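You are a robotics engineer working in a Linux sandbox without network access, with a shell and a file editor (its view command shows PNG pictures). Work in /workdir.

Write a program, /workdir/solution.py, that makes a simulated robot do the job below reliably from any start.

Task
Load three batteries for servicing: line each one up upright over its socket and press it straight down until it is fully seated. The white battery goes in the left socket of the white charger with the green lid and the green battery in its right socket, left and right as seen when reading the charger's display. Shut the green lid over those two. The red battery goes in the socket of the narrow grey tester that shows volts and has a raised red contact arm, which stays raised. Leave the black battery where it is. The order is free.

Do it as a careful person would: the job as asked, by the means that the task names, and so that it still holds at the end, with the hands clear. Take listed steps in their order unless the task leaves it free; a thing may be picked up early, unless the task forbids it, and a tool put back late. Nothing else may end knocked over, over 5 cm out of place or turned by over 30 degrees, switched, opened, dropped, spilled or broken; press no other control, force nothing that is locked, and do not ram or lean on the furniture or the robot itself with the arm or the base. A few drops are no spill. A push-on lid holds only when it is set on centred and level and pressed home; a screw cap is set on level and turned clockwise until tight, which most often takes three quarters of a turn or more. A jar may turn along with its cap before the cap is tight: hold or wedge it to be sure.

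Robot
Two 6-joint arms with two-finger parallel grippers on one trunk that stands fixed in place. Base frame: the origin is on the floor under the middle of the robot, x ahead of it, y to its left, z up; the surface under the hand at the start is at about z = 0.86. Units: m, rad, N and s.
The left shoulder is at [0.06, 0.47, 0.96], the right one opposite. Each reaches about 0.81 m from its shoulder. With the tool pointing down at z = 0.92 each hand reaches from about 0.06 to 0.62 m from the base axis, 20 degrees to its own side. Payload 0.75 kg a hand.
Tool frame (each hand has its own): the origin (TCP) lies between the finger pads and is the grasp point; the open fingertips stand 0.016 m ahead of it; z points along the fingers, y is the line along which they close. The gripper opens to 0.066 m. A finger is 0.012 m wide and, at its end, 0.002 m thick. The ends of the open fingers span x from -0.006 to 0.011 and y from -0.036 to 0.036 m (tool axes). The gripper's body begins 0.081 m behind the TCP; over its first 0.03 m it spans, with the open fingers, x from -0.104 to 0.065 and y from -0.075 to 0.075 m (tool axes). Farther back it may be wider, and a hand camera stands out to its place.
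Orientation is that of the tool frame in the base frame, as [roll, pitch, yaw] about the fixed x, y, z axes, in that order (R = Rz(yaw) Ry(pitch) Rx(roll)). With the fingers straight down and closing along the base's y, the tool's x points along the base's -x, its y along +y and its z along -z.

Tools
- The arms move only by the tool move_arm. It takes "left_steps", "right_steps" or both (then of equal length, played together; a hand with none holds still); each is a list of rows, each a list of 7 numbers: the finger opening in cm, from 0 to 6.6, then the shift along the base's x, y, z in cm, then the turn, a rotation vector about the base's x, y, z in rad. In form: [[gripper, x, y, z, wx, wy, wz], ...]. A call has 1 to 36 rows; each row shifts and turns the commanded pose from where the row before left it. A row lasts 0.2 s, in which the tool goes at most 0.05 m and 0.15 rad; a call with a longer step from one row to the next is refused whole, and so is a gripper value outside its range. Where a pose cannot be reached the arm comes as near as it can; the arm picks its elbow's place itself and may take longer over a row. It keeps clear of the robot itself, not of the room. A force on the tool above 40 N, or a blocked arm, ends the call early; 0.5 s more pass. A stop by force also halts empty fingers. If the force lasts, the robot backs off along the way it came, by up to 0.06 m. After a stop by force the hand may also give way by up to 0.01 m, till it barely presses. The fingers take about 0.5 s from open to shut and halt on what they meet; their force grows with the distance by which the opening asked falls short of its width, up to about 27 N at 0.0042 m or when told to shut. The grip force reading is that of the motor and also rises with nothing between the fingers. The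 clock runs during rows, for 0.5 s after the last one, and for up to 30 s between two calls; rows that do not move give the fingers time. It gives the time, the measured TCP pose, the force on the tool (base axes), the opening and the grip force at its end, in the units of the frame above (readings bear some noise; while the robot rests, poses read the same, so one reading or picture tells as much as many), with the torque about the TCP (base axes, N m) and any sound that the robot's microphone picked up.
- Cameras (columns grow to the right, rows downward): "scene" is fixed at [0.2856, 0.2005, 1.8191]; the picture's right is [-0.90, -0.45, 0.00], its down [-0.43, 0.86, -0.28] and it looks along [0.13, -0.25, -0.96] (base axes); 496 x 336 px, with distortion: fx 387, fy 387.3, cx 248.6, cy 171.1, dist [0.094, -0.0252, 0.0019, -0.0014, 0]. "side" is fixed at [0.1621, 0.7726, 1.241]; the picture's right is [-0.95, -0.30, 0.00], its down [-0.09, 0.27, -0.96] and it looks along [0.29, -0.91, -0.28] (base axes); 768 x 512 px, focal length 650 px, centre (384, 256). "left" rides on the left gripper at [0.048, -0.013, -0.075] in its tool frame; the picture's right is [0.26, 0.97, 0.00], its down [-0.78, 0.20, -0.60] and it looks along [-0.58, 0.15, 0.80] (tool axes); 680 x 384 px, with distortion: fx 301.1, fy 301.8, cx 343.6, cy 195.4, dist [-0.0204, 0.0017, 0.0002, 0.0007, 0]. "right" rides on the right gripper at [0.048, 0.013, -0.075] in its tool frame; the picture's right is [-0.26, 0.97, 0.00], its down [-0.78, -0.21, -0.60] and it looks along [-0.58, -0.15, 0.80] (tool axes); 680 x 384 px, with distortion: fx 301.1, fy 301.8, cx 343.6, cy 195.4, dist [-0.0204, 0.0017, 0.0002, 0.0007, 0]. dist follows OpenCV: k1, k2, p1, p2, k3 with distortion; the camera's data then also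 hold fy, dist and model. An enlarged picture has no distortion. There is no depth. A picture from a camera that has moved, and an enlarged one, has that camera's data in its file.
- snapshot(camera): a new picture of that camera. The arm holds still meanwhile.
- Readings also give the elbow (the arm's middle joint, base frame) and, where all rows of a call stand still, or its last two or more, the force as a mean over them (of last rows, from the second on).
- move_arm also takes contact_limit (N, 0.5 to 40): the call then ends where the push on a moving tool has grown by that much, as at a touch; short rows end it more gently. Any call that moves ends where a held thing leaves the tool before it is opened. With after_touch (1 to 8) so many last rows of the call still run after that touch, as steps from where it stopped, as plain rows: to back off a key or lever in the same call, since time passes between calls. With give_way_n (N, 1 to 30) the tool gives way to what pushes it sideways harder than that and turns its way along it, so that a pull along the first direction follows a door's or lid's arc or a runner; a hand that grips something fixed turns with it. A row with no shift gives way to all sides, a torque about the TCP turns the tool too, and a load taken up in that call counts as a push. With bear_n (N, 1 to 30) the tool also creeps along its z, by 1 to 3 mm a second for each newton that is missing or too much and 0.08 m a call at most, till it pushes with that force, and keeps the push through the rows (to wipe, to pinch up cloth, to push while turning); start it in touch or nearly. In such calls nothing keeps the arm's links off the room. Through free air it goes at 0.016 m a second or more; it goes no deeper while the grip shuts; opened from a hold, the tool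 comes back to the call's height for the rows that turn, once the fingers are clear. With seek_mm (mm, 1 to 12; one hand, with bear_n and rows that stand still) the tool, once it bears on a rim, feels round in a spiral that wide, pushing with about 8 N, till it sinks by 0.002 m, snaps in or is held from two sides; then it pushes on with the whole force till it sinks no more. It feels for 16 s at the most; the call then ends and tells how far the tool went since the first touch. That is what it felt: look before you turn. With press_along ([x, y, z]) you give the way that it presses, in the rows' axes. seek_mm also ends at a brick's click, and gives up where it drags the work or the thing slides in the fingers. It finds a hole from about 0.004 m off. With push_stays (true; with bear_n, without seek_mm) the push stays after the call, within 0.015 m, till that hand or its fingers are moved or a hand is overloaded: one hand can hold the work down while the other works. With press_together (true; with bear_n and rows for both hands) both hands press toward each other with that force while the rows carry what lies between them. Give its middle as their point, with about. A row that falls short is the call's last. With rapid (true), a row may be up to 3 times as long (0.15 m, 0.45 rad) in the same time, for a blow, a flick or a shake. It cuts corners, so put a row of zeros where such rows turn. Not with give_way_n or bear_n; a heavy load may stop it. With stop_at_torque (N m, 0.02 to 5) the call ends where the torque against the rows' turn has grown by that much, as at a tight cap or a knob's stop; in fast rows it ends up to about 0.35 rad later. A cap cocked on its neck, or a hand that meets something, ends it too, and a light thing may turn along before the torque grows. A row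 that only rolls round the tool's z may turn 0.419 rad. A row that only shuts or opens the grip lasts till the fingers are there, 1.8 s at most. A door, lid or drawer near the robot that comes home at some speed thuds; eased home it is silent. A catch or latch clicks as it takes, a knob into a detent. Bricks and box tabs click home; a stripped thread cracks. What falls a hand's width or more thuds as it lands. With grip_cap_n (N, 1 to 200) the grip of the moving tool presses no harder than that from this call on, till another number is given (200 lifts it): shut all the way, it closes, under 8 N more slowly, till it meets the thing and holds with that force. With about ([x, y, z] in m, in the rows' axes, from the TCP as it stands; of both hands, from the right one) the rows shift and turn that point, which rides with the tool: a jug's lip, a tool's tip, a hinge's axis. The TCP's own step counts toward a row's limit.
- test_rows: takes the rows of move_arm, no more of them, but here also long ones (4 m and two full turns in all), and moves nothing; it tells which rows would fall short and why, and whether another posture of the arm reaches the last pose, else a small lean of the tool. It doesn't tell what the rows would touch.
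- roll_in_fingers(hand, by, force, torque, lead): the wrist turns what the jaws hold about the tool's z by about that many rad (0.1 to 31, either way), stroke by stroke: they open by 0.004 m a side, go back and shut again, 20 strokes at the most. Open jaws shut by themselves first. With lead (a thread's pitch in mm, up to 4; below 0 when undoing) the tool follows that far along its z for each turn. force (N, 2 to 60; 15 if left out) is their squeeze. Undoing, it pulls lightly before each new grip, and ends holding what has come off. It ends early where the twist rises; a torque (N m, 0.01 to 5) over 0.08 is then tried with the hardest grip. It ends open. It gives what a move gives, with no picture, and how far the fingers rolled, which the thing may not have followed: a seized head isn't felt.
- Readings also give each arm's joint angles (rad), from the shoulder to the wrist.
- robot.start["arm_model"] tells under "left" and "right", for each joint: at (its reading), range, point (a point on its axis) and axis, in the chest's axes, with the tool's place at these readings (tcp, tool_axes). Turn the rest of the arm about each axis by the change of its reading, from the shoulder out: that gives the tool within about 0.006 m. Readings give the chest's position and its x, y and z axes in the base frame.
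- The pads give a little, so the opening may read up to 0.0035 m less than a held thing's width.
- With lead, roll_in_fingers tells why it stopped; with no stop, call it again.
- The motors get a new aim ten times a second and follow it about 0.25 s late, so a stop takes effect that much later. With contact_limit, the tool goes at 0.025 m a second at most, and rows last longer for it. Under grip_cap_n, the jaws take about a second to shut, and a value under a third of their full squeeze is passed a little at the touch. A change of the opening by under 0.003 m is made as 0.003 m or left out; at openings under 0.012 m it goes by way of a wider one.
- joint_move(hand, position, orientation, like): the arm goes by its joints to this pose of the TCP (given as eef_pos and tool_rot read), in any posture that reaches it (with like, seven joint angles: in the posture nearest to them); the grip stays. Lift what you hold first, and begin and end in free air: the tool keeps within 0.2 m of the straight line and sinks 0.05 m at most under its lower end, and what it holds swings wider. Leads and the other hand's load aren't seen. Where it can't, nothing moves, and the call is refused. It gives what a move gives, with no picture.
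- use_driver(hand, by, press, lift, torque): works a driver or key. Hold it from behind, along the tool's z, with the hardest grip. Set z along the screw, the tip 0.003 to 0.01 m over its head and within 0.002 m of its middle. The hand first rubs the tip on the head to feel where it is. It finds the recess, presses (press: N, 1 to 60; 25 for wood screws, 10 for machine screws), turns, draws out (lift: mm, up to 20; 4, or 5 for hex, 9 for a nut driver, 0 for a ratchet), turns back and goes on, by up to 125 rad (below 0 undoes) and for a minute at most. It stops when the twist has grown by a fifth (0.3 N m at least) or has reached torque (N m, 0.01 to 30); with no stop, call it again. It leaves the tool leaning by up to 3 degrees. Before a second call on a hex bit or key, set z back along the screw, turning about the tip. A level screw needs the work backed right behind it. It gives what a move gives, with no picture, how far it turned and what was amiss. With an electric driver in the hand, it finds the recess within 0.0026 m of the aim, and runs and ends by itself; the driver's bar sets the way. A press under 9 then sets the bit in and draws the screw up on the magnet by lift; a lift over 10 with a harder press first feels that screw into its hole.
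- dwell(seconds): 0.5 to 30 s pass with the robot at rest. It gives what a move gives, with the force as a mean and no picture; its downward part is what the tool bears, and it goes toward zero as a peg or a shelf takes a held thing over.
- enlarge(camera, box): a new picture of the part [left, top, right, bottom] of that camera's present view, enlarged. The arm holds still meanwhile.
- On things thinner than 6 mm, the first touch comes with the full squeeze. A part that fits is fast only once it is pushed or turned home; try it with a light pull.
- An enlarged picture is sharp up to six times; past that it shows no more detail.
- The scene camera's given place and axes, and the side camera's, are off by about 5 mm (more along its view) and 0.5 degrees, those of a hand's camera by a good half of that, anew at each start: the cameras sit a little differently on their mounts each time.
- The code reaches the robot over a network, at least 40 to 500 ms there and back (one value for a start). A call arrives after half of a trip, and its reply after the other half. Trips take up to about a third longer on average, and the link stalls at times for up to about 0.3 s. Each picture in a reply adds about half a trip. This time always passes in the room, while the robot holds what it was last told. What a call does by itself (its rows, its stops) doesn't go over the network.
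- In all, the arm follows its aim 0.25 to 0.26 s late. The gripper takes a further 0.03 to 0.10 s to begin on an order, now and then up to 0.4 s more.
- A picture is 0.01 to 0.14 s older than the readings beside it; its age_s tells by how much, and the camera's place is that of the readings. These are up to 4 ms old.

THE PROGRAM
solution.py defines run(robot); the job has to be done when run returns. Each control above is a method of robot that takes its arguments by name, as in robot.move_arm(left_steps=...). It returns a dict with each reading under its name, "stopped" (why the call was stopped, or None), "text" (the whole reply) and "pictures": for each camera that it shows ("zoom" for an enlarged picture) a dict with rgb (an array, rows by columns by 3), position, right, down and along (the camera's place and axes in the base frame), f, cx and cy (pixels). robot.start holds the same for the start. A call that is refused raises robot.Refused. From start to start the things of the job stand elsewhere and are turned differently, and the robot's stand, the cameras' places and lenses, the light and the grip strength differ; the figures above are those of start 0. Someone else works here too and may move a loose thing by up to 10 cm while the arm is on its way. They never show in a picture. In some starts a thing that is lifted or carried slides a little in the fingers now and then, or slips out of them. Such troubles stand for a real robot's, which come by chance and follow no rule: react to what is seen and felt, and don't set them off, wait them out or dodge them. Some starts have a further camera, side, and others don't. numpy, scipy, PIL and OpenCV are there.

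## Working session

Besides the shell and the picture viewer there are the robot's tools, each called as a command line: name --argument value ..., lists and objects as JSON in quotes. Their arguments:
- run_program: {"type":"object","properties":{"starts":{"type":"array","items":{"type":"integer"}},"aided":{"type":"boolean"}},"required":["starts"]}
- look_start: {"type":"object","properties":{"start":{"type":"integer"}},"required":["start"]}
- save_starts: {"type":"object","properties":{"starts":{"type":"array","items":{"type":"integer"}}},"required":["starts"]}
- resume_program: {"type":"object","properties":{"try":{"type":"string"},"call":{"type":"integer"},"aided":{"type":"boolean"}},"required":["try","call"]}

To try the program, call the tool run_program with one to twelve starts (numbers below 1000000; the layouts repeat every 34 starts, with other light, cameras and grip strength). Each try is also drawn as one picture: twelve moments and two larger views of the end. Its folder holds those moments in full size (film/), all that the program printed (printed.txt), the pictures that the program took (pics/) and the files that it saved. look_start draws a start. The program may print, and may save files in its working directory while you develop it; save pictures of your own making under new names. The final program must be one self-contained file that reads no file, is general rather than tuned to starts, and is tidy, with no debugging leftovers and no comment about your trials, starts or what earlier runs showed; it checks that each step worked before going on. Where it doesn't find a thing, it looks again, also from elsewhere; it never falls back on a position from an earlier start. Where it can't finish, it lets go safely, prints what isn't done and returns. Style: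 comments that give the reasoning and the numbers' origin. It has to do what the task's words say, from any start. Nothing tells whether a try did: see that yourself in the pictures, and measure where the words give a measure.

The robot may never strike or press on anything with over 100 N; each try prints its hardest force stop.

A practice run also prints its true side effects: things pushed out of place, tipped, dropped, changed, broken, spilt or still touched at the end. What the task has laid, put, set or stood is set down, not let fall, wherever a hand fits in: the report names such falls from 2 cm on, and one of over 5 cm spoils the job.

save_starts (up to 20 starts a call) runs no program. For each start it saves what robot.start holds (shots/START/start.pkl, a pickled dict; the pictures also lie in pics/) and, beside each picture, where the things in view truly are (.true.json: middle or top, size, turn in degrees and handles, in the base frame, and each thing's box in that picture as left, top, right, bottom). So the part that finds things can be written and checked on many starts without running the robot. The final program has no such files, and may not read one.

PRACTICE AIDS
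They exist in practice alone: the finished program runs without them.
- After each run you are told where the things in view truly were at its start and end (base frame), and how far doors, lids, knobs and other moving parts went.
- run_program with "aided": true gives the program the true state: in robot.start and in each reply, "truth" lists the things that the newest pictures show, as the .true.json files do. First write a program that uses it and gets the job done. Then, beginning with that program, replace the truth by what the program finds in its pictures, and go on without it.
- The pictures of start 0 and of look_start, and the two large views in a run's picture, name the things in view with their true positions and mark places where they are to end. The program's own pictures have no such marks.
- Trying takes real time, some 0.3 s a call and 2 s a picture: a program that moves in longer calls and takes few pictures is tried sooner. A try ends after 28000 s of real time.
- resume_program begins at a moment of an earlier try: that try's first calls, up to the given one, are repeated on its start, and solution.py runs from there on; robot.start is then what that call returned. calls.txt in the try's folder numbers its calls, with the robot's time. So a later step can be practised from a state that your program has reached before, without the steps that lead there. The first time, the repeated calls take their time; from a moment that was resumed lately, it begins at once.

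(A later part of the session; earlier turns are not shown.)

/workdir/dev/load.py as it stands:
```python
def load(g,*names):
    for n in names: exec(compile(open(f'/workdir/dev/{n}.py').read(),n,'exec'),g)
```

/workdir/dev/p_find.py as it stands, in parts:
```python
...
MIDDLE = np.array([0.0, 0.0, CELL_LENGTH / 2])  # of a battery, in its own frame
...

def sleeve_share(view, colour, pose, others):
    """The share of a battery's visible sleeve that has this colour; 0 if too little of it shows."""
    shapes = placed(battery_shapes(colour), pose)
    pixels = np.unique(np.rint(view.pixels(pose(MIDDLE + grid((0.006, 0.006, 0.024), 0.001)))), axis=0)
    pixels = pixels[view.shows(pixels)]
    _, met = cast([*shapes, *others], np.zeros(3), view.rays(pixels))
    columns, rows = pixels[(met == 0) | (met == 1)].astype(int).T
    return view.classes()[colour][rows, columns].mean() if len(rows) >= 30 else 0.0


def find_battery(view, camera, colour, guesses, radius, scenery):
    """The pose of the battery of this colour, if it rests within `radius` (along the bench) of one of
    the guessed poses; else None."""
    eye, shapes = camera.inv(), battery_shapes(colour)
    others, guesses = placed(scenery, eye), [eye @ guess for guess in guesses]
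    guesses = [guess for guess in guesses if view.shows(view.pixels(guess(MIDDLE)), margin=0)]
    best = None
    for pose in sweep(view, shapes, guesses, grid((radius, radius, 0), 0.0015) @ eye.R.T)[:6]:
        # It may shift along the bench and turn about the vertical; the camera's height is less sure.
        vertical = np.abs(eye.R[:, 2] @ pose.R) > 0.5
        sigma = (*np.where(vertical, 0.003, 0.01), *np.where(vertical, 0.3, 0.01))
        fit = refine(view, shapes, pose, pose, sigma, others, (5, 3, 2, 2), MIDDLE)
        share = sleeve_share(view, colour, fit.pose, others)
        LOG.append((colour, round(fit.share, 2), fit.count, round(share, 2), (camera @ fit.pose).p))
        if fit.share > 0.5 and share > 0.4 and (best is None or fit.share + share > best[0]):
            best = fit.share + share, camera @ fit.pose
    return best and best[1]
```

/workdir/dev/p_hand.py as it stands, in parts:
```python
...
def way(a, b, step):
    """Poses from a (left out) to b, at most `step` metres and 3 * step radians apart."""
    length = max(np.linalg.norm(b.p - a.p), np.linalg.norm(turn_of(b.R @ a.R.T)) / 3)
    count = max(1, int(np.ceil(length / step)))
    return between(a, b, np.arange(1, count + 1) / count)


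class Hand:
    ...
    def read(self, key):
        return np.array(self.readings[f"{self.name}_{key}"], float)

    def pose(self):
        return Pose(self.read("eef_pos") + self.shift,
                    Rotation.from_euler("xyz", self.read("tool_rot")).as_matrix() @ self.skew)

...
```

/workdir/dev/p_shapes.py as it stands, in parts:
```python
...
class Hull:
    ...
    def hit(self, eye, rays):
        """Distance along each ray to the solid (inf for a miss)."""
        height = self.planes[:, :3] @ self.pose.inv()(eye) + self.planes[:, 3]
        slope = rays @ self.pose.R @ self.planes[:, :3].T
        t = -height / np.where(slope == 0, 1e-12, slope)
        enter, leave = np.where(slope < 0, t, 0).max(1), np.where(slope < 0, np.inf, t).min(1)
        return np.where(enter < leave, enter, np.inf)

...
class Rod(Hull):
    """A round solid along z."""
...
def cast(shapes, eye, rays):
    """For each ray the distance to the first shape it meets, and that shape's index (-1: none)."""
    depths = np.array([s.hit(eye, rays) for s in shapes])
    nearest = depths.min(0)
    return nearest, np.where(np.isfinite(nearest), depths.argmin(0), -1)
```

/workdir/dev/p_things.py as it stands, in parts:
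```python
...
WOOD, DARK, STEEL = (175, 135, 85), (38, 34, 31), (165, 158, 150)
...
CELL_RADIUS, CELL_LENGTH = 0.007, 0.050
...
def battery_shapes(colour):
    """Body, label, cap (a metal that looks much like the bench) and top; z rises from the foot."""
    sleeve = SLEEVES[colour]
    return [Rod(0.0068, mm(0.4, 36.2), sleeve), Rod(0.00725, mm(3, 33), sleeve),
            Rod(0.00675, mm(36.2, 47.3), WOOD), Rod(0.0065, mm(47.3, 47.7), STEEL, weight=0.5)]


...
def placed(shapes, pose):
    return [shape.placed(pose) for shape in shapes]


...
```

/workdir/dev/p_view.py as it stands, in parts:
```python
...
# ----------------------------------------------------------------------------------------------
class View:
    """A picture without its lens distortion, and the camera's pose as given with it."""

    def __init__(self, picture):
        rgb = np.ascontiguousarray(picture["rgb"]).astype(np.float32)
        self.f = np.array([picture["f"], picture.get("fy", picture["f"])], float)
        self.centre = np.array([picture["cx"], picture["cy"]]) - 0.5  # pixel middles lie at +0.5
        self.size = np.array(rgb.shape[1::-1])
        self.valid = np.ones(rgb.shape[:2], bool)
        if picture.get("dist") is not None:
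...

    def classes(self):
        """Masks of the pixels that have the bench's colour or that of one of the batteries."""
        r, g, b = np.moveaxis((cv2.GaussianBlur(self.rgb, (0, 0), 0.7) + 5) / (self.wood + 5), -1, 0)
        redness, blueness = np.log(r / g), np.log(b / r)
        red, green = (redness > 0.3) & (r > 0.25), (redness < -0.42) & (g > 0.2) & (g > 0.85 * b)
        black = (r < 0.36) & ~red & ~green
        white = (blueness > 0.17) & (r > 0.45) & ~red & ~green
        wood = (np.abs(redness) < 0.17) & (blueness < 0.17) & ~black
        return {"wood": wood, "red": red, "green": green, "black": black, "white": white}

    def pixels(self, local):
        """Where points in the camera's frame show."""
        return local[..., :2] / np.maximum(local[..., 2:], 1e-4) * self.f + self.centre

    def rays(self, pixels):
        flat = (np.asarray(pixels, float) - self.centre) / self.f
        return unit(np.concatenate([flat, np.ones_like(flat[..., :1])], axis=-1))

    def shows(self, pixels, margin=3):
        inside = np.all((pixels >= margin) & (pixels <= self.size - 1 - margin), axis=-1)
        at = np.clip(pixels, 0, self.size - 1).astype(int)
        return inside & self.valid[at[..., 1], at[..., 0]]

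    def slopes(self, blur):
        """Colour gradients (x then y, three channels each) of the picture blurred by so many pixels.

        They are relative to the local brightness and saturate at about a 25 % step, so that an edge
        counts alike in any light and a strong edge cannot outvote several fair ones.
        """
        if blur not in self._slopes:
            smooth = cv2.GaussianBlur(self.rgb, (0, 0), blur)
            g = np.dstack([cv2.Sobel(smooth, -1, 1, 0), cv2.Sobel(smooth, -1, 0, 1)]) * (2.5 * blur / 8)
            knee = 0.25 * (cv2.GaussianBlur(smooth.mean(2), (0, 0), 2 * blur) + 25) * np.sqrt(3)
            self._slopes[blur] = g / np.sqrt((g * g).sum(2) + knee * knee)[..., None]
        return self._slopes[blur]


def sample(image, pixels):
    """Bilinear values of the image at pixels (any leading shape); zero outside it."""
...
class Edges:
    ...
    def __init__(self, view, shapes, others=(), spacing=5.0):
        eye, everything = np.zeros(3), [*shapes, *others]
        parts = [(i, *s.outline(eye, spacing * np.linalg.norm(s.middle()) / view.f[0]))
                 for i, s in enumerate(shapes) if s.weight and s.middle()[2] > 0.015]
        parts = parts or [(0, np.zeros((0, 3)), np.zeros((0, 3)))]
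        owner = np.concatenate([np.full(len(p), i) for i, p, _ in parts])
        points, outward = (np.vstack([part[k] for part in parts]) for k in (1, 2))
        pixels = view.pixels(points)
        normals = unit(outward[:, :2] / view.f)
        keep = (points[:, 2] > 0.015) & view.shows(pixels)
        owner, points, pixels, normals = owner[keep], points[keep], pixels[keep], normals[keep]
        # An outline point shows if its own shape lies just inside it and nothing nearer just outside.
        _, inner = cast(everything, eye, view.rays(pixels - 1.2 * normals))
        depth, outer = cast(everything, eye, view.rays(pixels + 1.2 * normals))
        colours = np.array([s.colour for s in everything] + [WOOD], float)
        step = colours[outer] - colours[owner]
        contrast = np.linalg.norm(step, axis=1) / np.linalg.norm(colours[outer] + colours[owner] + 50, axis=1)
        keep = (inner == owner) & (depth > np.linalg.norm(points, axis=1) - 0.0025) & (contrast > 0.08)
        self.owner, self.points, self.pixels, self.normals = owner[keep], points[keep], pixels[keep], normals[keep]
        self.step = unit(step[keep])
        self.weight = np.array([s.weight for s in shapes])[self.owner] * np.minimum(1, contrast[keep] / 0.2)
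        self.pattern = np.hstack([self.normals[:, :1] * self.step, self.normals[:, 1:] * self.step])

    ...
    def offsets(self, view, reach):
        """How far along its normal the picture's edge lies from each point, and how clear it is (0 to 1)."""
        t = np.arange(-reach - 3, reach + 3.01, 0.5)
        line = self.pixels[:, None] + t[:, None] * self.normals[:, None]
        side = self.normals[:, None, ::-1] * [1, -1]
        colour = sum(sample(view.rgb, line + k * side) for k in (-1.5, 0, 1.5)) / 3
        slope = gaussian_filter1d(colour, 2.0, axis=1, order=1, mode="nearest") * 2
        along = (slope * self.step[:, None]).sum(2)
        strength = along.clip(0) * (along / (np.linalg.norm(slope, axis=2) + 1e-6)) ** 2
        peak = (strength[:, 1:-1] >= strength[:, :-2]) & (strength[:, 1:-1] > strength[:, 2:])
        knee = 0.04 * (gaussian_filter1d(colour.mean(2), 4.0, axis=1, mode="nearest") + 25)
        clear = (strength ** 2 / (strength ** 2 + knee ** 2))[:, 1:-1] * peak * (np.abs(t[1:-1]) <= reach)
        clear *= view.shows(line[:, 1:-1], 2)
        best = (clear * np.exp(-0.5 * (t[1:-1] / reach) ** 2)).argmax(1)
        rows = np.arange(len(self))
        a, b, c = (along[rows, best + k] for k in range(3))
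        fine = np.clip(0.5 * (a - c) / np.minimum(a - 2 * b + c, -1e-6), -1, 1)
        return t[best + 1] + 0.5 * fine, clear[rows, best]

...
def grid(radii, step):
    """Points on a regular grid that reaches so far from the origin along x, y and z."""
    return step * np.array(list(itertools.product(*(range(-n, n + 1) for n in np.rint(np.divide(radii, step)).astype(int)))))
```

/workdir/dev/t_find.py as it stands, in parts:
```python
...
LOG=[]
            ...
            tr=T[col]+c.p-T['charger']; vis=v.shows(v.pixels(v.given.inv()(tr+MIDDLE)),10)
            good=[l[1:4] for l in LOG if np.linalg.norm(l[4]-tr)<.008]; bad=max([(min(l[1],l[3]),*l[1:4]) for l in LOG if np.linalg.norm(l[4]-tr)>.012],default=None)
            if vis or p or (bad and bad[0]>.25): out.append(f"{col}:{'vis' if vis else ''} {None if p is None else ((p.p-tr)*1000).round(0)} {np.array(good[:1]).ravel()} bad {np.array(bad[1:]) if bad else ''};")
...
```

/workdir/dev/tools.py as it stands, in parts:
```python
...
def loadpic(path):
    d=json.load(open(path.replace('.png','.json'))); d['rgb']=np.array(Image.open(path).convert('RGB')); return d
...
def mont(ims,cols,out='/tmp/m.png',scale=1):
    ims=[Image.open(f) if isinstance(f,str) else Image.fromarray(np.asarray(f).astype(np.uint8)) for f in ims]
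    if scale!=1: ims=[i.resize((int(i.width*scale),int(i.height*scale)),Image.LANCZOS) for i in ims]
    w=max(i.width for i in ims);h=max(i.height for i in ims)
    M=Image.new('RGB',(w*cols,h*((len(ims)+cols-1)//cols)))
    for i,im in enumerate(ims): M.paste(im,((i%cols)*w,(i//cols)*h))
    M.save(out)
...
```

```bash
cd /workdir; python3 - <<'E'
s=open('dev/p_view.py').read()
s=s.replace('''class View:
''','''def tones(rgb, wood):
    """Red, and the excess of green and of blue over it, all relative to the bench's colour. Shadows on
    the bench change only the first, while white and steel show in the last, bright or shaded."""
    relative = (np.asarray(rgb, np.float32) / np.asarray(wood, np.float32))
    return relative - relative[..., :1] * np.float32([0, 1, 1])


class View:
''')
a=s.index("    def classes(self)"); b=s.index("    def pixels(self")
s=s[:a].rstrip('\n')+'''
        self.tones = tones(self.rgb, self.wood)
        r, g, b = np.moveaxis(cv2.GaussianBlur(self.tones, (0, 0), 0.7), -1, 0)
        red, green = (g < -0.2 * r) & (r > 0.25), (g > 0.45 * r) & (g > b)
        black = (r < 0.42) & ~red & ~green
        white = (b > 0.2 * r) & ~black & ~red & ~green
        self.masks = {"red": red, "green": green, "black": black, "white": white,
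                      "wood": ~(red | green | black | white)}

'''+s[b:]
s=s.replace("smooth = cv2.GaussianBlur(self.rgb, (0, 0), blur)","smooth = cv2.GaussianBlur(self.tones, (0, 0), blur)")
s=s.replace("knee = 0.25 * (cv2.GaussianBlur(smooth.mean(2), (0, 0), 2 * blur) + 25) * np.sqrt(3)","knee = 0.25 * (cv2.GaussianBlur(smooth[..., 0], (0, 0), 2 * blur) + 0.3)")
s=s.replace('''        colours = np.array([s.colour for s in everything] + [WOOD], float)
        step = colours[outer] - colours[owner]
        contrast = np.linalg.norm(step, axis=1) / np.linalg.norm(colours[outer] + colours[owner] + 50, axis=1)
''','''        colours = tones([s.colour for s in everything] + [WOOD], WOOD)
        step = colours[outer] - colours[owner]
        contrast = np.linalg.norm(step, axis=1) / (np.linalg.norm(colours[outer] + colours[owner], axis=1) + 0.5)
''')
s=s.replace("colour = sum(sample(view.rgb,","colour = sum(sample(view.tones,")
s=s.replace('knee = 0.04 * (gaussian_filter1d(colour.mean(2), 4.0, axis=1, mode="nearest") + 25)','knee = 0.025 * (gaussian_filter1d(colour[..., 0], 4.0, axis=1, mode="nearest") + 0.5)')
open('dev/p_view.py','w').write(s)
s=open('dev/p_find.py').read()
a=s.index("def sleeve_share"); b=s.index("def find_battery")
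s=s[:a]+'''def likeness(view, colour, pose, others):
    """How far the colours at a battery's pose are a battery's (0 to 1): the sleeve has the right one,
    the top is steel, and the bench shows all round, as far as nothing known is in the way."""
    shapes, eye = placed(battery_shapes(colour), pose), np.zeros(3)
    pixels = np.unique(np.rint(view.pixels(pose(MIDDLE + grid((0.012, 0.012, 0.03), 0.0015)))), axis=0)
    pixels = pixels[view.shows(pixels)]
    rays, (columns, rows) = view.rays(pixels), pixels.astype(int).T
    _, met = cast([*shapes, *others], eye, rays)
    core, halo = (np.isfinite(Rod(CELL_RADIUS + d, (-d, CELL_LENGTH + d), None, pose=pose).hit(eye, rays))
                  for d in (-0.001, 0.002))
    sleeve, top, around = core & ((met == 0) | (met == 1)), core & (met == 3), ~halo & (met < 0)
    if sleeve.sum() < 25:
        return 0.0
    shares = {name: mask[rows, columns] for name, mask in view.masks.items()}
    # Labels bear print, and the white one takes on the bench's colour in the shade.
    own = shares[colour][sleeve].mean()
    rival = max(shares[name][sleeve].mean() for name in ("red", "green") if name != colour)
    if colour == "white":
        own, rival = own + 0.5 * shares["wood"][sleeve].mean(), rival + 0.5 * shares["black"][sleeve].mean()
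    LOG.append((round(own,2),round(rival,2),round(shares["white"][top].mean(),2) if top.sum()>10 else None, round(shares["wood"][around].mean(),2) if around.sum()>10 else None))
    return (np.clip(1.5 * (own - 2 * rival), 0, 1) * (shares["white"][top].mean() if top.sum() > 25 else 1)
            * (shares["wood"][around].mean() if around.sum() > 25 else 1))


'''+s[b:]
s=s.replace("share = sleeve_share(","share = likeness(").replace("LOG.append((colour, round(fit.share, 2), fit.count, round(share, 2), (camera @ fit.pose).p))","LOG[:]=[l for l in LOG if len(l)>4]+[(colour, round(fit.share, 2), fit.count, round(share, 2), (camera @ fit.pose).p, LOG[-1] if LOG and len(LOG[-1])==4 else None)]")
open('dev/p_find.py','w').write(s)
s=open('dev/t_find.py').read()
s=s.replace("good=[l[1:4] for","good=[(*l[1:4],*[np.nan if x is None else x for x in l[5] or ()]) for")
open('dev/t_find.py','w').write(s)
E
python3 dev/t_find.py dev | awk 'NR%4==0' & python3 dev/t_find.py bat > /tmp/o2; wait; cat /tmp/o2 | tr -s ' '
```

```text
3 [-4. -7.] 0.1 0.96 [-2. -9.] 0.1 0.85 7.7
7 [-1. -5.] 0.6 0.96 [-2. -5.] 0.4 0.86 8.0
11 [-0. 15.] -0.3 0.95 [-1. 17.] 0.1 0.88 6.3
15 [2. 7.] -0.7 0.96 [3. 9.] -0.9 0.87 7.4
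19 [-4.  1.] -0.1 0.95 [-2.  2.] -0.5 0.78 7.8
23 [4. 5.] -0.4 0.96 [3. 6.] -0.2 0.88 7.3
27 [-4. -1.] -0.2 0.96 [-4. -2.] -0.0 0.87 5.9
31 [-1. -4.] 0.2 0.96 [-1. -4.] 0.4 0.79 7.8
1 white:vis None [] bad [ 0.47 18. 0.99]; green: [120. 156. -0.] [] bad [ 0.55 20. 0.5 ]; 1.7
1 white: None [] bad [ 0.27 45. 0.45]; green:vis [-0. -1. -0.] [ 0.87 47. 1. 0.87 0. 1. 1. ] bad [ 0.81 46. 0. ]; black:vis [-1. -1. 0.] [ 0.91 46. 0.73 0.49 0. 1. 1. ] bad [ 0.27 45. 0.15]; 2.5
1 white: [135. 422. -0.] [] bad [ 0.54 27. 1. ]; red:vis [-1. 1. -0.] [ 0.87 45. 1. 0.98 0. 1. 1. ] bad [ 0.18 28. 0. ]; 2.3
1 white:vis None [] bad [ 0.23 47. 0.03]; green:vis [-0. -1. -0.] [ 0.87 47. 1. 0.88 0. 1. 1. ] bad [ 0.82 46. 0. ]; black:vis [-1. -1. 0.] [ 0.91 46. 0.77 0.51 0. 1. 1. ] bad [ 0.84 47. 0. ]; 2.2
2 white:vis [-0. 1. 0.] [ 0.75 37. 1. 0.9 0. 1. 1. ] bad [ 0.47 18. 0.2 ]; red: None [] bad [ 0.27 20. 0.3 ]; black:vis [-1. 1. -0.] [ 0.72 42. 1. 0.88 0. 1. 1. ] bad [ 0.3 10. 0.17]; 2.0
2 white: None [] bad [ 0.26 24. 0.28]; green:vis [-1. 1. -0.] [ 0.76 42. 1. 0.86 0. 1. 1. ] bad [ 0.45 28. 0.32]; black:vis None [] bad [ 0.71 42. 0. ]; 2.2
2 white: None [] bad [ 0.34 25. 0.51]; red:vis [0. 1. 0.] [ 0.79 43. 0.91 0.61 0. 1. 1. ] bad [ 0.34 18. 0.01]; 2.1
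2 white:vis [-0. 1. 0.] [ 0.78 37. 1. 0.95 0. 1. 1. ] bad [ 0.79 12. 0.76]; green:vis [-0. 1. -0.] [ 0.73 38. 1. 0.85 0. 1. 1. ] bad [ 0.5 28. 0.35]; black:vis [-1. 1. -0.] [ 0.67 41. 1. 0.89 0. 1. 1. ] bad [ 0.29 42. 0.05]; 2.3
11 white:vis None [] bad [ 0.04 33. 1. ]; black:vis [-1. -0. 0.] [ 0.91 48. 0.79 0.53 0. 0.99 1. ] bad [ 0.33 48. 0.32]; 2.3
11 green:vis [-0. -1. 0.] [ 0.87 49. 1. 0.77 0. 1. 1. ] bad [ 0.23 49. 0. ]; 2.6
11 white: None [] bad [ 0.36 50. 0.33]; red:vis [-1. 2. -0.] [ 0.85 50. 1. 0.96 0. 1. 1. ] bad [ 0.24 26. 0.82]; black: None [] bad [ 0.26 40. 0.28]; 2.3
11 white:vis None [] bad [ 0.24 48. 0. ]; black:vis [-1. -0. 0.] [ 0.91 48. 0.74 0.49 0. 0.99 1. ] bad [ 0.29 19. 0. ]; 2.4
13 white:vis None [] bad [ 0.35 22. 0.26]; green: None [] bad [ 0.28 23. 0.61]; black:vis [ 1. -0. -0.] [ 0.65 45. 1. 0.73 0. 1. 1. ] bad [ 0.42 32. 0.13]; 2.0
13 green:vis [ 1. 0. -0.] [ 0.88 44. 1. 0.88 0. 1. 1. ] bad [ 0.29 26. 0.29]; black: None [] bad [ 0.33 45. 0.36]; 2.1
13 red:vis [-1. -1. 0.] [ 0.81 47. 1. 0.79 0. 1. 1. ] bad [ 0.18 48. 0.04]; 2.1
13 white:vis [0. 0. 0.] [ 0.7 41. 1. 0.98 0. 1. 1. ] bad [ 0.41 43. 0.2 ]; black:vis [ 1. -0. -0.] [ 0.64 45. 1. 0.7 0. 1. 1. ] bad [ 0.22 42. 0. ]; 2.4
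```

```bash
cd /workdir; cat > /tmp/t.py <<'E'
import sys,time; sys.path.insert(0,'/workdir/dev')
from load import load; load(globals(),'p_head','p_geom','p_shapes','p_view','p_things','p_hand','p_find','tools')
A=[];B=[];C=[]
pal=dict(red=(255,0,0),green=(0,200,0),black=(0,0,0),white=(255,255,255),wood=(160,120,70))
for f,c in[('010_start1/pics/005_zoom',(248,155)),('010_start2/pics/005_zoom',(252,168)),('010_start11/pics/005_zoom',(277,155)),('010_start13/pics/005_zoom',(238,168)),('010_start1/pics/014_right',(424,30)),('010_start13/pics/014_right',(398,42)),('010_start2/pics/010_left',(220,92))]:
    fs=glob.glob('runs/'+f.split('/')[0]+'/pics/*'+f.split('_')[-1]+'.png'); fs=sorted(fs); f=fs[0] if 'zoom' in f else fs[1]
    v=View(loadpic(f)); m=np.zeros_like(v.rgb)
    for k in pal: m[v.masks[k]]=pal[k]
    cr=lambda im:cv2.resize(im[max(0,c[1]-30):max(0,c[1]-30)+60,c[0]-30:c[0]+30],None,fx=3,fy=3,interpolation=cv2.INTER_NEAREST)
    A.append(cr(v.rgb)); B.append(cr(m)); C.append(cr(np.clip(v.tones*[100,200,200]+[0,100,100],0,255))); print(v.wood)
mont(A+B+C,7)
E
python3 /tmp/t.py
```

```text
[170. 150. 108.]
[220. 180. 127.]
[172. 144. 108.]
[161. 138. 100.]
[190.1301 162.6215 115.1589]
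[181.8145 155.4332 110.7855]
[201.8589 174.5408 122.2712]
```

View /tmp/m.png

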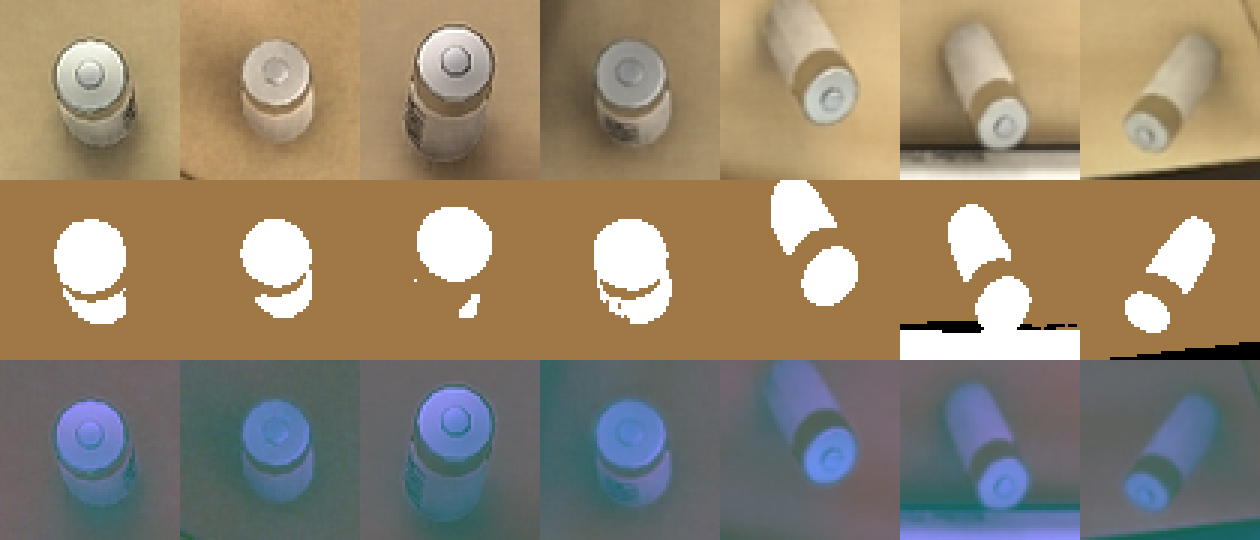

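```bash
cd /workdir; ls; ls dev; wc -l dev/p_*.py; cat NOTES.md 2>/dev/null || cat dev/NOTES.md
```

```text
NOTES.md
dev
lay.py
lay2.py
pics
runs
shots
solution.py
start0
an1.py
an2.py
base0.py
batfit.py
build.sh
fing.py
fing2.py
fing3.py
fitdims.py
genfit.py
kin.py
load.py
mont.py
p_find.py
p_geom.py
p_hand.py
p_head.py
p_shapes.py
p_things.py
p_view.py
t_find.py
tools.py
x1.py
x2.py
x3.py
   60 dev/p_find.py
   55 dev/p_geom.py
  112 dev/p_hand.py
   10 dev/p_head.py
   98 dev/p_shapes.py
   84 dev/p_things.py
  188 dev/p_view.py
  607 total
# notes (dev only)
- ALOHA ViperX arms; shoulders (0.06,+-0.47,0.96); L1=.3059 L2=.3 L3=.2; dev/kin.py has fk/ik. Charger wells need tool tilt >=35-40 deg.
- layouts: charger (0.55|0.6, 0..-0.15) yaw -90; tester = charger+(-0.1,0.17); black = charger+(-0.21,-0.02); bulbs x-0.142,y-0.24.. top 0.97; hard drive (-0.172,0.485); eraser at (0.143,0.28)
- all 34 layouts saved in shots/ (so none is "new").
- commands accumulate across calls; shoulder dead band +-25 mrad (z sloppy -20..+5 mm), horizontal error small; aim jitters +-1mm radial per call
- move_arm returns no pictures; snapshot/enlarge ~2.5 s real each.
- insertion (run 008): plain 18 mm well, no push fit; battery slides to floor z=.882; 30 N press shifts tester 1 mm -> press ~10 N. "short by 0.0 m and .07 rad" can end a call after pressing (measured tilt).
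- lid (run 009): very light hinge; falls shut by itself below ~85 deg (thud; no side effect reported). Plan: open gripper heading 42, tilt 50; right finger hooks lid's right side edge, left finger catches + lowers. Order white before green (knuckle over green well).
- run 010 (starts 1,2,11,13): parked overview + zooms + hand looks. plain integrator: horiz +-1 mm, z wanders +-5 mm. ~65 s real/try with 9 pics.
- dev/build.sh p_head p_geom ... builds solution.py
```

```bash
cd /workdir/dev; cat p_head.py p_geom.py p_shapes.py p_view.py
```

```text
import collections
import copy
import itertools

import cv2
import numpy as np
from scipy.linalg import block_diag
from scipy.ndimage import gaussian_filter1d
from scipy.spatial import ConvexHull
from scipy.spatial.transform import Rotation
# ----------------------------------------------------------------------------------------------
# Geometry
# ----------------------------------------------------------------------------------------------
UP = np.array([0.0, 0.0, 1.0])


def unit(v):
    v = np.asarray(v, float)
    return v / np.maximum(np.linalg.norm(v, axis=-1, keepdims=True), 1e-12)


def turn(vector):
    return Rotation.from_rotvec(vector).as_matrix()


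def turn_of(matrix):
    return Rotation.from_matrix(matrix).as_rotvec()


def about_y(a):
    return np.array([[np.cos(a), 0, np.sin(a)], [0, 1, 0], [-np.sin(a), 0, np.cos(a)]])


def about_z(a):
    return np.array([[np.cos(a), -np.sin(a), 0], [np.sin(a), np.cos(a), 0], [0, 0, 1]])


def turn_between(a, b):
    """The shortest turn that takes direction a to direction b."""
    axis = np.cross(a, b)
    return turn(unit(axis) * np.arctan2(np.linalg.norm(axis), np.dot(a, b)))


class Pose:
    """A rigid placement: pose(x) = R x + p."""

    def __init__(self, p=(0, 0, 0), R=np.eye(3)):
        self.p, self.R = np.array(p, float), np.array(R, float)

    def __call__(self, points):
        return np.asarray(points, float) @ self.R.T + self.p

    def __matmul__(self, other):
        return Pose(self(other.p), self.R @ other.R)

    def inv(self):
        return Pose(-self.R.T @ self.p, self.R.T)

    def shifted(self, d):
        return Pose(self.p + d, self.R)

    def nudged(self, step, pivot):
        """Shifted by step[:3] and turned by the rotation vector step[3:] about the point pivot."""
        R = turn(step[3:])
        return Pose(pivot + R @ (self.p - pivot) + step[:3], R @ self.R)
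# ----------------------------------------------------------------------------------------------
# Shapes: each can be hit by rays, and gives its outline as seen from a point
# ----------------------------------------------------------------------------------------------
def spaced(a, b, step):
    n = max(1, int(np.linalg.norm(b - a) / step))
    return a + np.outer((np.arange(n) + 0.5) / n, b - a)


class Hull:
    """A convex solid, given by its corners, with its edges rounded by `bevel`."""

    def __init__(self, corners, colour, bevel=0.0, weight=1.0, pose=None):
        self.colour, self.bevel, self.weight, self.pose = colour, bevel, weight, pose or Pose()
        corners = np.array(corners, float)
        hull = ConvexHull(corners)
        self.corners, planes = corners, hull.equations
        self.edges = [(corners[np.intersect1d(hull.simplices[i], hull.simplices[j])], planes[[i, j]])
                      for i, near in enumerate(hull.neighbors) for j in near
                      if j > i and planes[i, :3] @ planes[j, :3] < 0.999]
        self.planes = np.unique(planes.round(7), axis=0) - [0, 0, 0, bevel]
        if bevel:
            # A chamfer along each edge stands for its rounding when rays are cast.
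            normals = unit([faces[:, :3].sum(0) for _, faces in self.edges])
            offsets = -(corners @ normals.T).max(0) - bevel
            self.planes = np.vstack([self.planes, np.c_[normals, offsets]])

    def placed(self, pose):
        twin = copy.copy(self)
        twin.pose = pose @ self.pose
        return twin

    def middle(self):
        return self.pose(self.corners.mean(0))

    def hit(self, eye, rays):
        """Distance along each ray to the solid (inf for a miss)."""
        height = self.planes[:, :3] @ self.pose.inv()(eye) + self.planes[:, 3]
        slope = rays @ self.pose.R @ self.planes[:, :3].T
        t = -height / np.where(slope == 0, 1e-12, slope)
        enter, leave = np.where(slope < 0, t, 0).max(1), np.where(slope < 0, np.inf, t).min(1)
        return np.where(enter < leave, enter, np.inf)

    def outline(self, eye, step):
        """Points of the silhouette, and the outward normal at each."""
        eye, points, normals = self.pose.inv()(eye), [], []
        for (a, b), faces in self.edges:
            facing = faces[:, :3] @ eye + faces[:, 3] - self.bevel
            if facing[0] * facing[1] < 0:
                n = unit(np.cross(b - a, eye - a))
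                n *= np.sign(n @ (a - self.corners.mean(0)))
                line = spaced(a, b, step) + self.bevel * n
                points.append(line)
                normals.append(np.tile(n, (len(line), 1)))
        return self.pose(np.vstack(points)), np.vstack(normals) @ self.pose.R.T


def box(xs, ys, zs, colour, bevel=0.0, weight=1.0, pose=None):
    spans = [(low + bevel, high - bevel) for low, high in (xs, ys, zs)]
    return Hull(list(itertools.product(*spans)), colour, bevel, weight, pose)


class Rod(Hull):
    """A round solid along z."""

    def __init__(self, radius, zs, colour, weight=1.0, pose=None):
        self.radius, self.zs = radius, zs
        self.colour, self.weight, self.pose = colour, weight, pose or Pose()
        self.corners = np.outer(zs, UP)
        a = np.arange(24) * np.pi / 12
        self.planes = np.vstack([np.c_[np.cos(a), np.sin(a), 0 * a, 0 * a - radius],
                                 [[0, 0, -1, zs[0]], [0, 0, 1, -zs[1]]]])

    def outline(self, eye, step):
        eye, r = self.pose.inv()(eye), self.radius
        toward, half = np.arctan2(eye[1], eye[0]), np.arccos(min(1.0, r / np.hypot(*eye[:2])))
        points, normals = [], []
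        for a in (toward - half, toward + half):
            n = np.array([np.cos(a), np.sin(a), 0])
            points.append(spaced(r * n + self.zs[0] * UP, r * n + self.zs[1] * UP, step))
            normals.append(np.tile(n, (len(points[-1]), 1)))
        # Of an end that faces the eye the far arc is silhouette, of one that doesn't the near arc.
        for z, out in zip(self.zs, (-1, 1)):
            faces = (eye[2] - z) * out > 0
            middle, span = (toward + np.pi, np.pi - half) if faces else (toward, half)
            count = max(3, int(2 * span * r / step))
            a = middle + span * ((np.arange(count) + 0.5) / count * 2 - 1)
            rim = np.c_[r * np.cos(a), r * np.sin(a), 0 * a + z]
            n = unit(np.cross(np.c_[-np.sin(a), np.cos(a), 0 * a], eye - rim))
            points.append(rim)
            normals.append(n * np.sign(((rim - np.mean(self.zs) * UP) * n).sum(1))[:, None])
        return self.pose(np.vstack(points)), np.vstack(normals) @ self.pose.R.T


def cast(shapes, eye, rays):
    """For each ray the distance to the first shape it meets, and that shape's index (-1: none)."""
    depths = np.array([s.hit(eye, rays) for s in shapes])
    nearest = depths.min(0)
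    return nearest, np.where(np.isfinite(nearest), depths.argmin(0), -1)
# ----------------------------------------------------------------------------------------------
# Pictures
# ----------------------------------------------------------------------------------------------
def tones(rgb, wood):
    """Red, and the excess of green and of blue over it, all relative to the bench's colour. Shadows on
    the bench change only the first, while white and steel show in the last, bright or shaded."""
    relative = (np.asarray(rgb, np.float32) / np.asarray(wood, np.float32))
    return relative - relative[..., :1] * np.float32([0, 1, 1])


class View:
    """A picture without its lens distortion, and the camera's pose as given with it."""

    def __init__(self, picture):
        rgb = np.ascontiguousarray(picture["rgb"]).astype(np.float32)
        self.f = np.array([picture["f"], picture.get("fy", picture["f"])], float)
        self.centre = np.array([picture["cx"], picture["cy"]]) - 0.5  # pixel middles lie at +0.5
        self.size = np.array(rgb.shape[1::-1])
        self.valid = np.ones(rgb.shape[:2], bool)
        if picture.get("dist") is not None:
            K = np.array([[self.f[0], 0, self.centre[0]], [0, self.f[1], self.centre[1]], [0, 0, 1]])
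            maps = cv2.initUndistortRectifyMap(K, np.array(picture["dist"], float), None, K,
                                               tuple(int(n) for n in self.size), cv2.CV_32FC1)
            rgb = cv2.remap(rgb, *maps, cv2.INTER_CUBIC, borderMode=cv2.BORDER_REPLICATE)
            self.valid = np.all([(m >= 0) & (m <= n - 1) for m, n in zip(maps, self.size)], axis=0)
        self.rgb = np.clip(rgb, 0, 255)
        u, _, vt = np.linalg.svd(np.array([picture["right"], picture["down"], picture["along"]]).T)
        self.given = Pose(picture["position"], u @ vt)
        self._slopes = {}
        # Light and colour cast differ from camera to camera, so colours are judged against the bench's.
        warmth = np.log((self.rgb[..., :2] + 5) / (self.rgb[..., 1:] + 5))
        woody = np.all((warmth > [0.08, 0.2]) & (warmth < [0.45, 0.65]), axis=2) & (self.rgb[..., 0] > 70)
        self.wood = np.median(self.rgb[woody], axis=0) if woody.mean() > 0.02 else np.array(WOOD, float)
        self.tones = tones(self.rgb, self.wood)
        r, g, b = np.moveaxis(cv2.GaussianBlur(self.tones, (0, 0), 0.7), -1, 0)
        red, green = (g < -0.2 * r) & (r > 0.25), (g > 0.45 * r) & (g > b)
        black = (r < 0.42) & ~red & ~green
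        white = (b > 0.2 * r) & ~black & ~red & ~green
        self.masks = {"red": red, "green": green, "black": black, "white": white,
                      "wood": ~(red | green | black | white)}

    def pixels(self, local):
        """Where points in the camera's frame show."""
        return local[..., :2] / np.maximum(local[..., 2:], 1e-4) * self.f + self.centre

    def rays(self, pixels):
        flat = (np.asarray(pixels, float) - self.centre) / self.f
        return unit(np.concatenate([flat, np.ones_like(flat[..., :1])], axis=-1))

    def shows(self, pixels, margin=3):
        inside = np.all((pixels >= margin) & (pixels <= self.size - 1 - margin), axis=-1)
        at = np.clip(pixels, 0, self.size - 1).astype(int)
        return inside & self.valid[at[..., 1], at[..., 0]]

    def slopes(self, blur):
        """Colour gradients (x then y, three channels each) of the picture blurred by so many pixels.

        They are relative to the local brightness and saturate at about a 25 % step, so that an edge
        counts alike in any light and a strong edge cannot outvote several fair ones.
        """
        if blur not in self._slopes:
            smooth = cv2.GaussianBlur(self.tones, (0, 0), blur)
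            g = np.dstack([cv2.Sobel(smooth, -1, 1, 0), cv2.Sobel(smooth, -1, 0, 1)]) * (2.5 * blur / 8)
            knee = 0.25 * (cv2.GaussianBlur(smooth[..., 0], (0, 0), 2 * blur) + 0.3)
            self._slopes[blur] = g / np.sqrt((g * g).sum(2) + knee * knee)[..., None]
        return self._slopes[blur]


def sample(image, pixels):
    """Bilinear values of the image at pixels (any leading shape); zero outside it."""
    flat = pixels.reshape(-1, 2).astype(np.float32)
    grid = np.zeros((-(-len(flat) // 1000) * 1000, 2), np.float32)  # remap takes no long rows
    grid[:len(flat)] = flat
    values = cv2.remap(image, grid.reshape(-1, 1000, 2), None, cv2.INTER_LINEAR)
    return values.reshape(len(grid), -1)[:len(flat)].reshape(*pixels.shape[:-1], -1)


class Edges:
    """The visible outline points of some shapes (in the camera's frame), with the colour step expected
    across each. `others` may hide them or lie behind them; where nothing does, the bench shows."""

    def __init__(self, view, shapes, others=(), spacing=5.0):
        eye, everything = np.zeros(3), [*shapes, *others]
        parts = [(i, *s.outline(eye, spacing * np.linalg.norm(s.middle()) / view.f[0]))
                 for i, s in enumerate(shapes) if s.weight and s.middle()[2] > 0.015]
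        parts = parts or [(0, np.zeros((0, 3)), np.zeros((0, 3)))]
        owner = np.concatenate([np.full(len(p), i) for i, p, _ in parts])
        points, outward = (np.vstack([part[k] for part in parts]) for k in (1, 2))
        pixels = view.pixels(points)
        normals = unit(outward[:, :2] / view.f)
        keep = (points[:, 2] > 0.015) & view.shows(pixels)
        owner, points, pixels, normals = owner[keep], points[keep], pixels[keep], normals[keep]
        # An outline point shows if its own shape lies just inside it and nothing nearer just outside.
        _, inner = cast(everything, eye, view.rays(pixels - 1.2 * normals))
        depth, outer = cast(everything, eye, view.rays(pixels + 1.2 * normals))
        colours = tones([s.colour for s in everything] + [WOOD], WOOD)
        step = colours[outer] - colours[owner]
        contrast = np.linalg.norm(step, axis=1) / (np.linalg.norm(colours[outer] + colours[owner], axis=1) + 0.5)
        keep = (inner == owner) & (depth > np.linalg.norm(points, axis=1) - 0.0025) & (contrast > 0.08)
        self.owner, self.points, self.pixels, self.normals = owner[keep], points[keep], pixels[keep], normals[keep]
        self.step = unit(step[keep])
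        self.weight = np.array([s.weight for s in shapes])[self.owner] * np.minimum(1, contrast[keep] / 0.2)
        self.pattern = np.hstack([self.normals[:, :1] * self.step, self.normals[:, 1:] * self.step])

    def __len__(self):
        return len(self.points)

    def agreement(self, view, blur, pixels=None):
        """How well the picture's gradients match the expected ones, point by point (1 at best)."""
        pixels = self.pixels if pixels is None else pixels
        at = np.rint(np.clip(pixels, 0, view.size - 1)).astype(int)
        seen = view.slopes(blur)[at[..., 1], at[..., 0]]
        return (seen * self.pattern).sum(-1) * np.all(np.abs(at - pixels) < 1, axis=-1)

    def offsets(self, view, reach):
        """How far along its normal the picture's edge lies from each point, and how clear it is (0 to 1)."""
        t = np.arange(-reach - 3, reach + 3.01, 0.5)
        line = self.pixels[:, None] + t[:, None] * self.normals[:, None]
        side = self.normals[:, None, ::-1] * [1, -1]
        colour = sum(sample(view.tones, line + k * side) for k in (-1.5, 0, 1.5)) / 3
        slope = gaussian_filter1d(colour, 2.0, axis=1, order=1, mode="nearest") * 2
        along = (slope * self.step[:, None]).sum(2)
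        strength = along.clip(0) * (along / (np.linalg.norm(slope, axis=2) + 1e-6)) ** 2
        peak = (strength[:, 1:-1] >= strength[:, :-2]) & (strength[:, 1:-1] > strength[:, 2:])
        knee = 0.025 * (gaussian_filter1d(colour[..., 0], 4.0, axis=1, mode="nearest") + 0.5)
        clear = (strength ** 2 / (strength ** 2 + knee ** 2))[:, 1:-1] * peak * (np.abs(t[1:-1]) <= reach)
        clear *= view.shows(line[:, 1:-1], 2)
        best = (clear * np.exp(-0.5 * (t[1:-1] / reach) ** 2)).argmax(1)
        rows = np.arange(len(self))
        a, b, c = (along[rows, best + k] for k in range(3))
        fine = np.clip(0.5 * (a - c) / np.minimum(a - 2 * b + c, -1e-6), -1, 1)
        return t[best + 1] + 0.5 * fine, clear[rows, best]

    def jacobian(self, view, pivot):
        """Pixels along the normal for a shift, and a turn about pivot, of the shapes (camera axes)."""
        m = self.normals * view.f
        g = np.c_[m, -(m * self.points[:, :2]).sum(1) / self.points[:, 2]] / self.points[:, 2:]
        return np.hstack([g, np.cross(self.points - pivot, g)])


Fit = collections.namedtuple("Fit", "pose share count")


def refine(view, shapes, pose, prior, sigma, others=(), reaches=(8, 5, 3, 2, 2), pivot=(0, 0, 0), swell=0.3):
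    """Fit the pose (in the camera's frame) of a set of shapes to the picture's edges.

    sigma: how far the pose may lie from `prior`, as three shifts and three turns in the shapes' own
    axes about their point `pivot`. swell: by how many pixels the whole outline may look too wide or
    too narrow. Gives the pose, the share of the outline found within 1.5 pixels of it, and the number
    of outline points.
    """
    share, count = 0.0, 0
    for reach in reaches:
        edges = Edges(view, placed(shapes, pose), others)
        count = len(edges)
        if count < 8:
            return Fit(pose, 0.0, count)
        gap, clear = edges.offsets(view, reach)
        axes, centre = block_diag(prior.R, prior.R), pose(pivot)
        J = np.c_[edges.jacobian(view, centre) @ axes, np.ones(count)]
        off = np.r_[np.r_[centre - prior(pivot), turn_of(pose.R @ prior.R.T)] @ axes, 0]
        stiff, step = 1 / np.square([*sigma, swell]), np.zeros(7)
        # Neighbouring points share their errors, so each counts as being good to a pixel only.
        for scale in np.array([1.0, 0.6, 0.4, 0.3, 0.3]) * reach:
            w = edges.weight * clear / (1 + ((gap - J @ step) / scale) ** 2) ** 2
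            step = np.linalg.solve(J.T @ (w[:, None] * J) + np.diag(stiff), J.T @ (w * gap) - stiff * off)
        pose = pose.nudged(axes @ step[:6], centre)
        share = np.average(clear * (np.abs(gap - J @ step) < 1.5), weights=edges.weight)
    return Fit(pose, share, count)


def sweep(view, shapes, poses, shifts, others=()):
    """Try each pose with each shift (all in the camera's frame; the shifts form a regular grid).
    Gives the best shifted pose for each, the one whose outline agrees most with the picture first."""
    found = []
    for pose in poses:
        pitch = np.linalg.norm(shifts[1] - shifts[0]) * view.f[0] / np.linalg.norm(pose.p)
        blur = float(np.clip(np.round(0.7 * pitch), 1, 5))
        edges = Edges(view, placed(shapes, pose), others, spacing=2 + 2 * blur)
        if len(edges) >= 6:
            scores = edges.agreement(view, blur, view.pixels(edges.points + shifts[:, None])) @ edges.weight
            found.append((scores.max() / np.sqrt(edges.weight.sum()), pose.shifted(shifts[scores.argmax()])))
    return [pose for _, pose in sorted(found, key=lambda pair: -pair[0])]


def grid(radii, step):
    """Points on a regular grid that reaches so far from the origin along x, y and z."""
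    return step * np.array(list(itertools.product(*(range(-n, n + 1) for n in np.rint(np.divide(radii, step)).astype(int)))))
```

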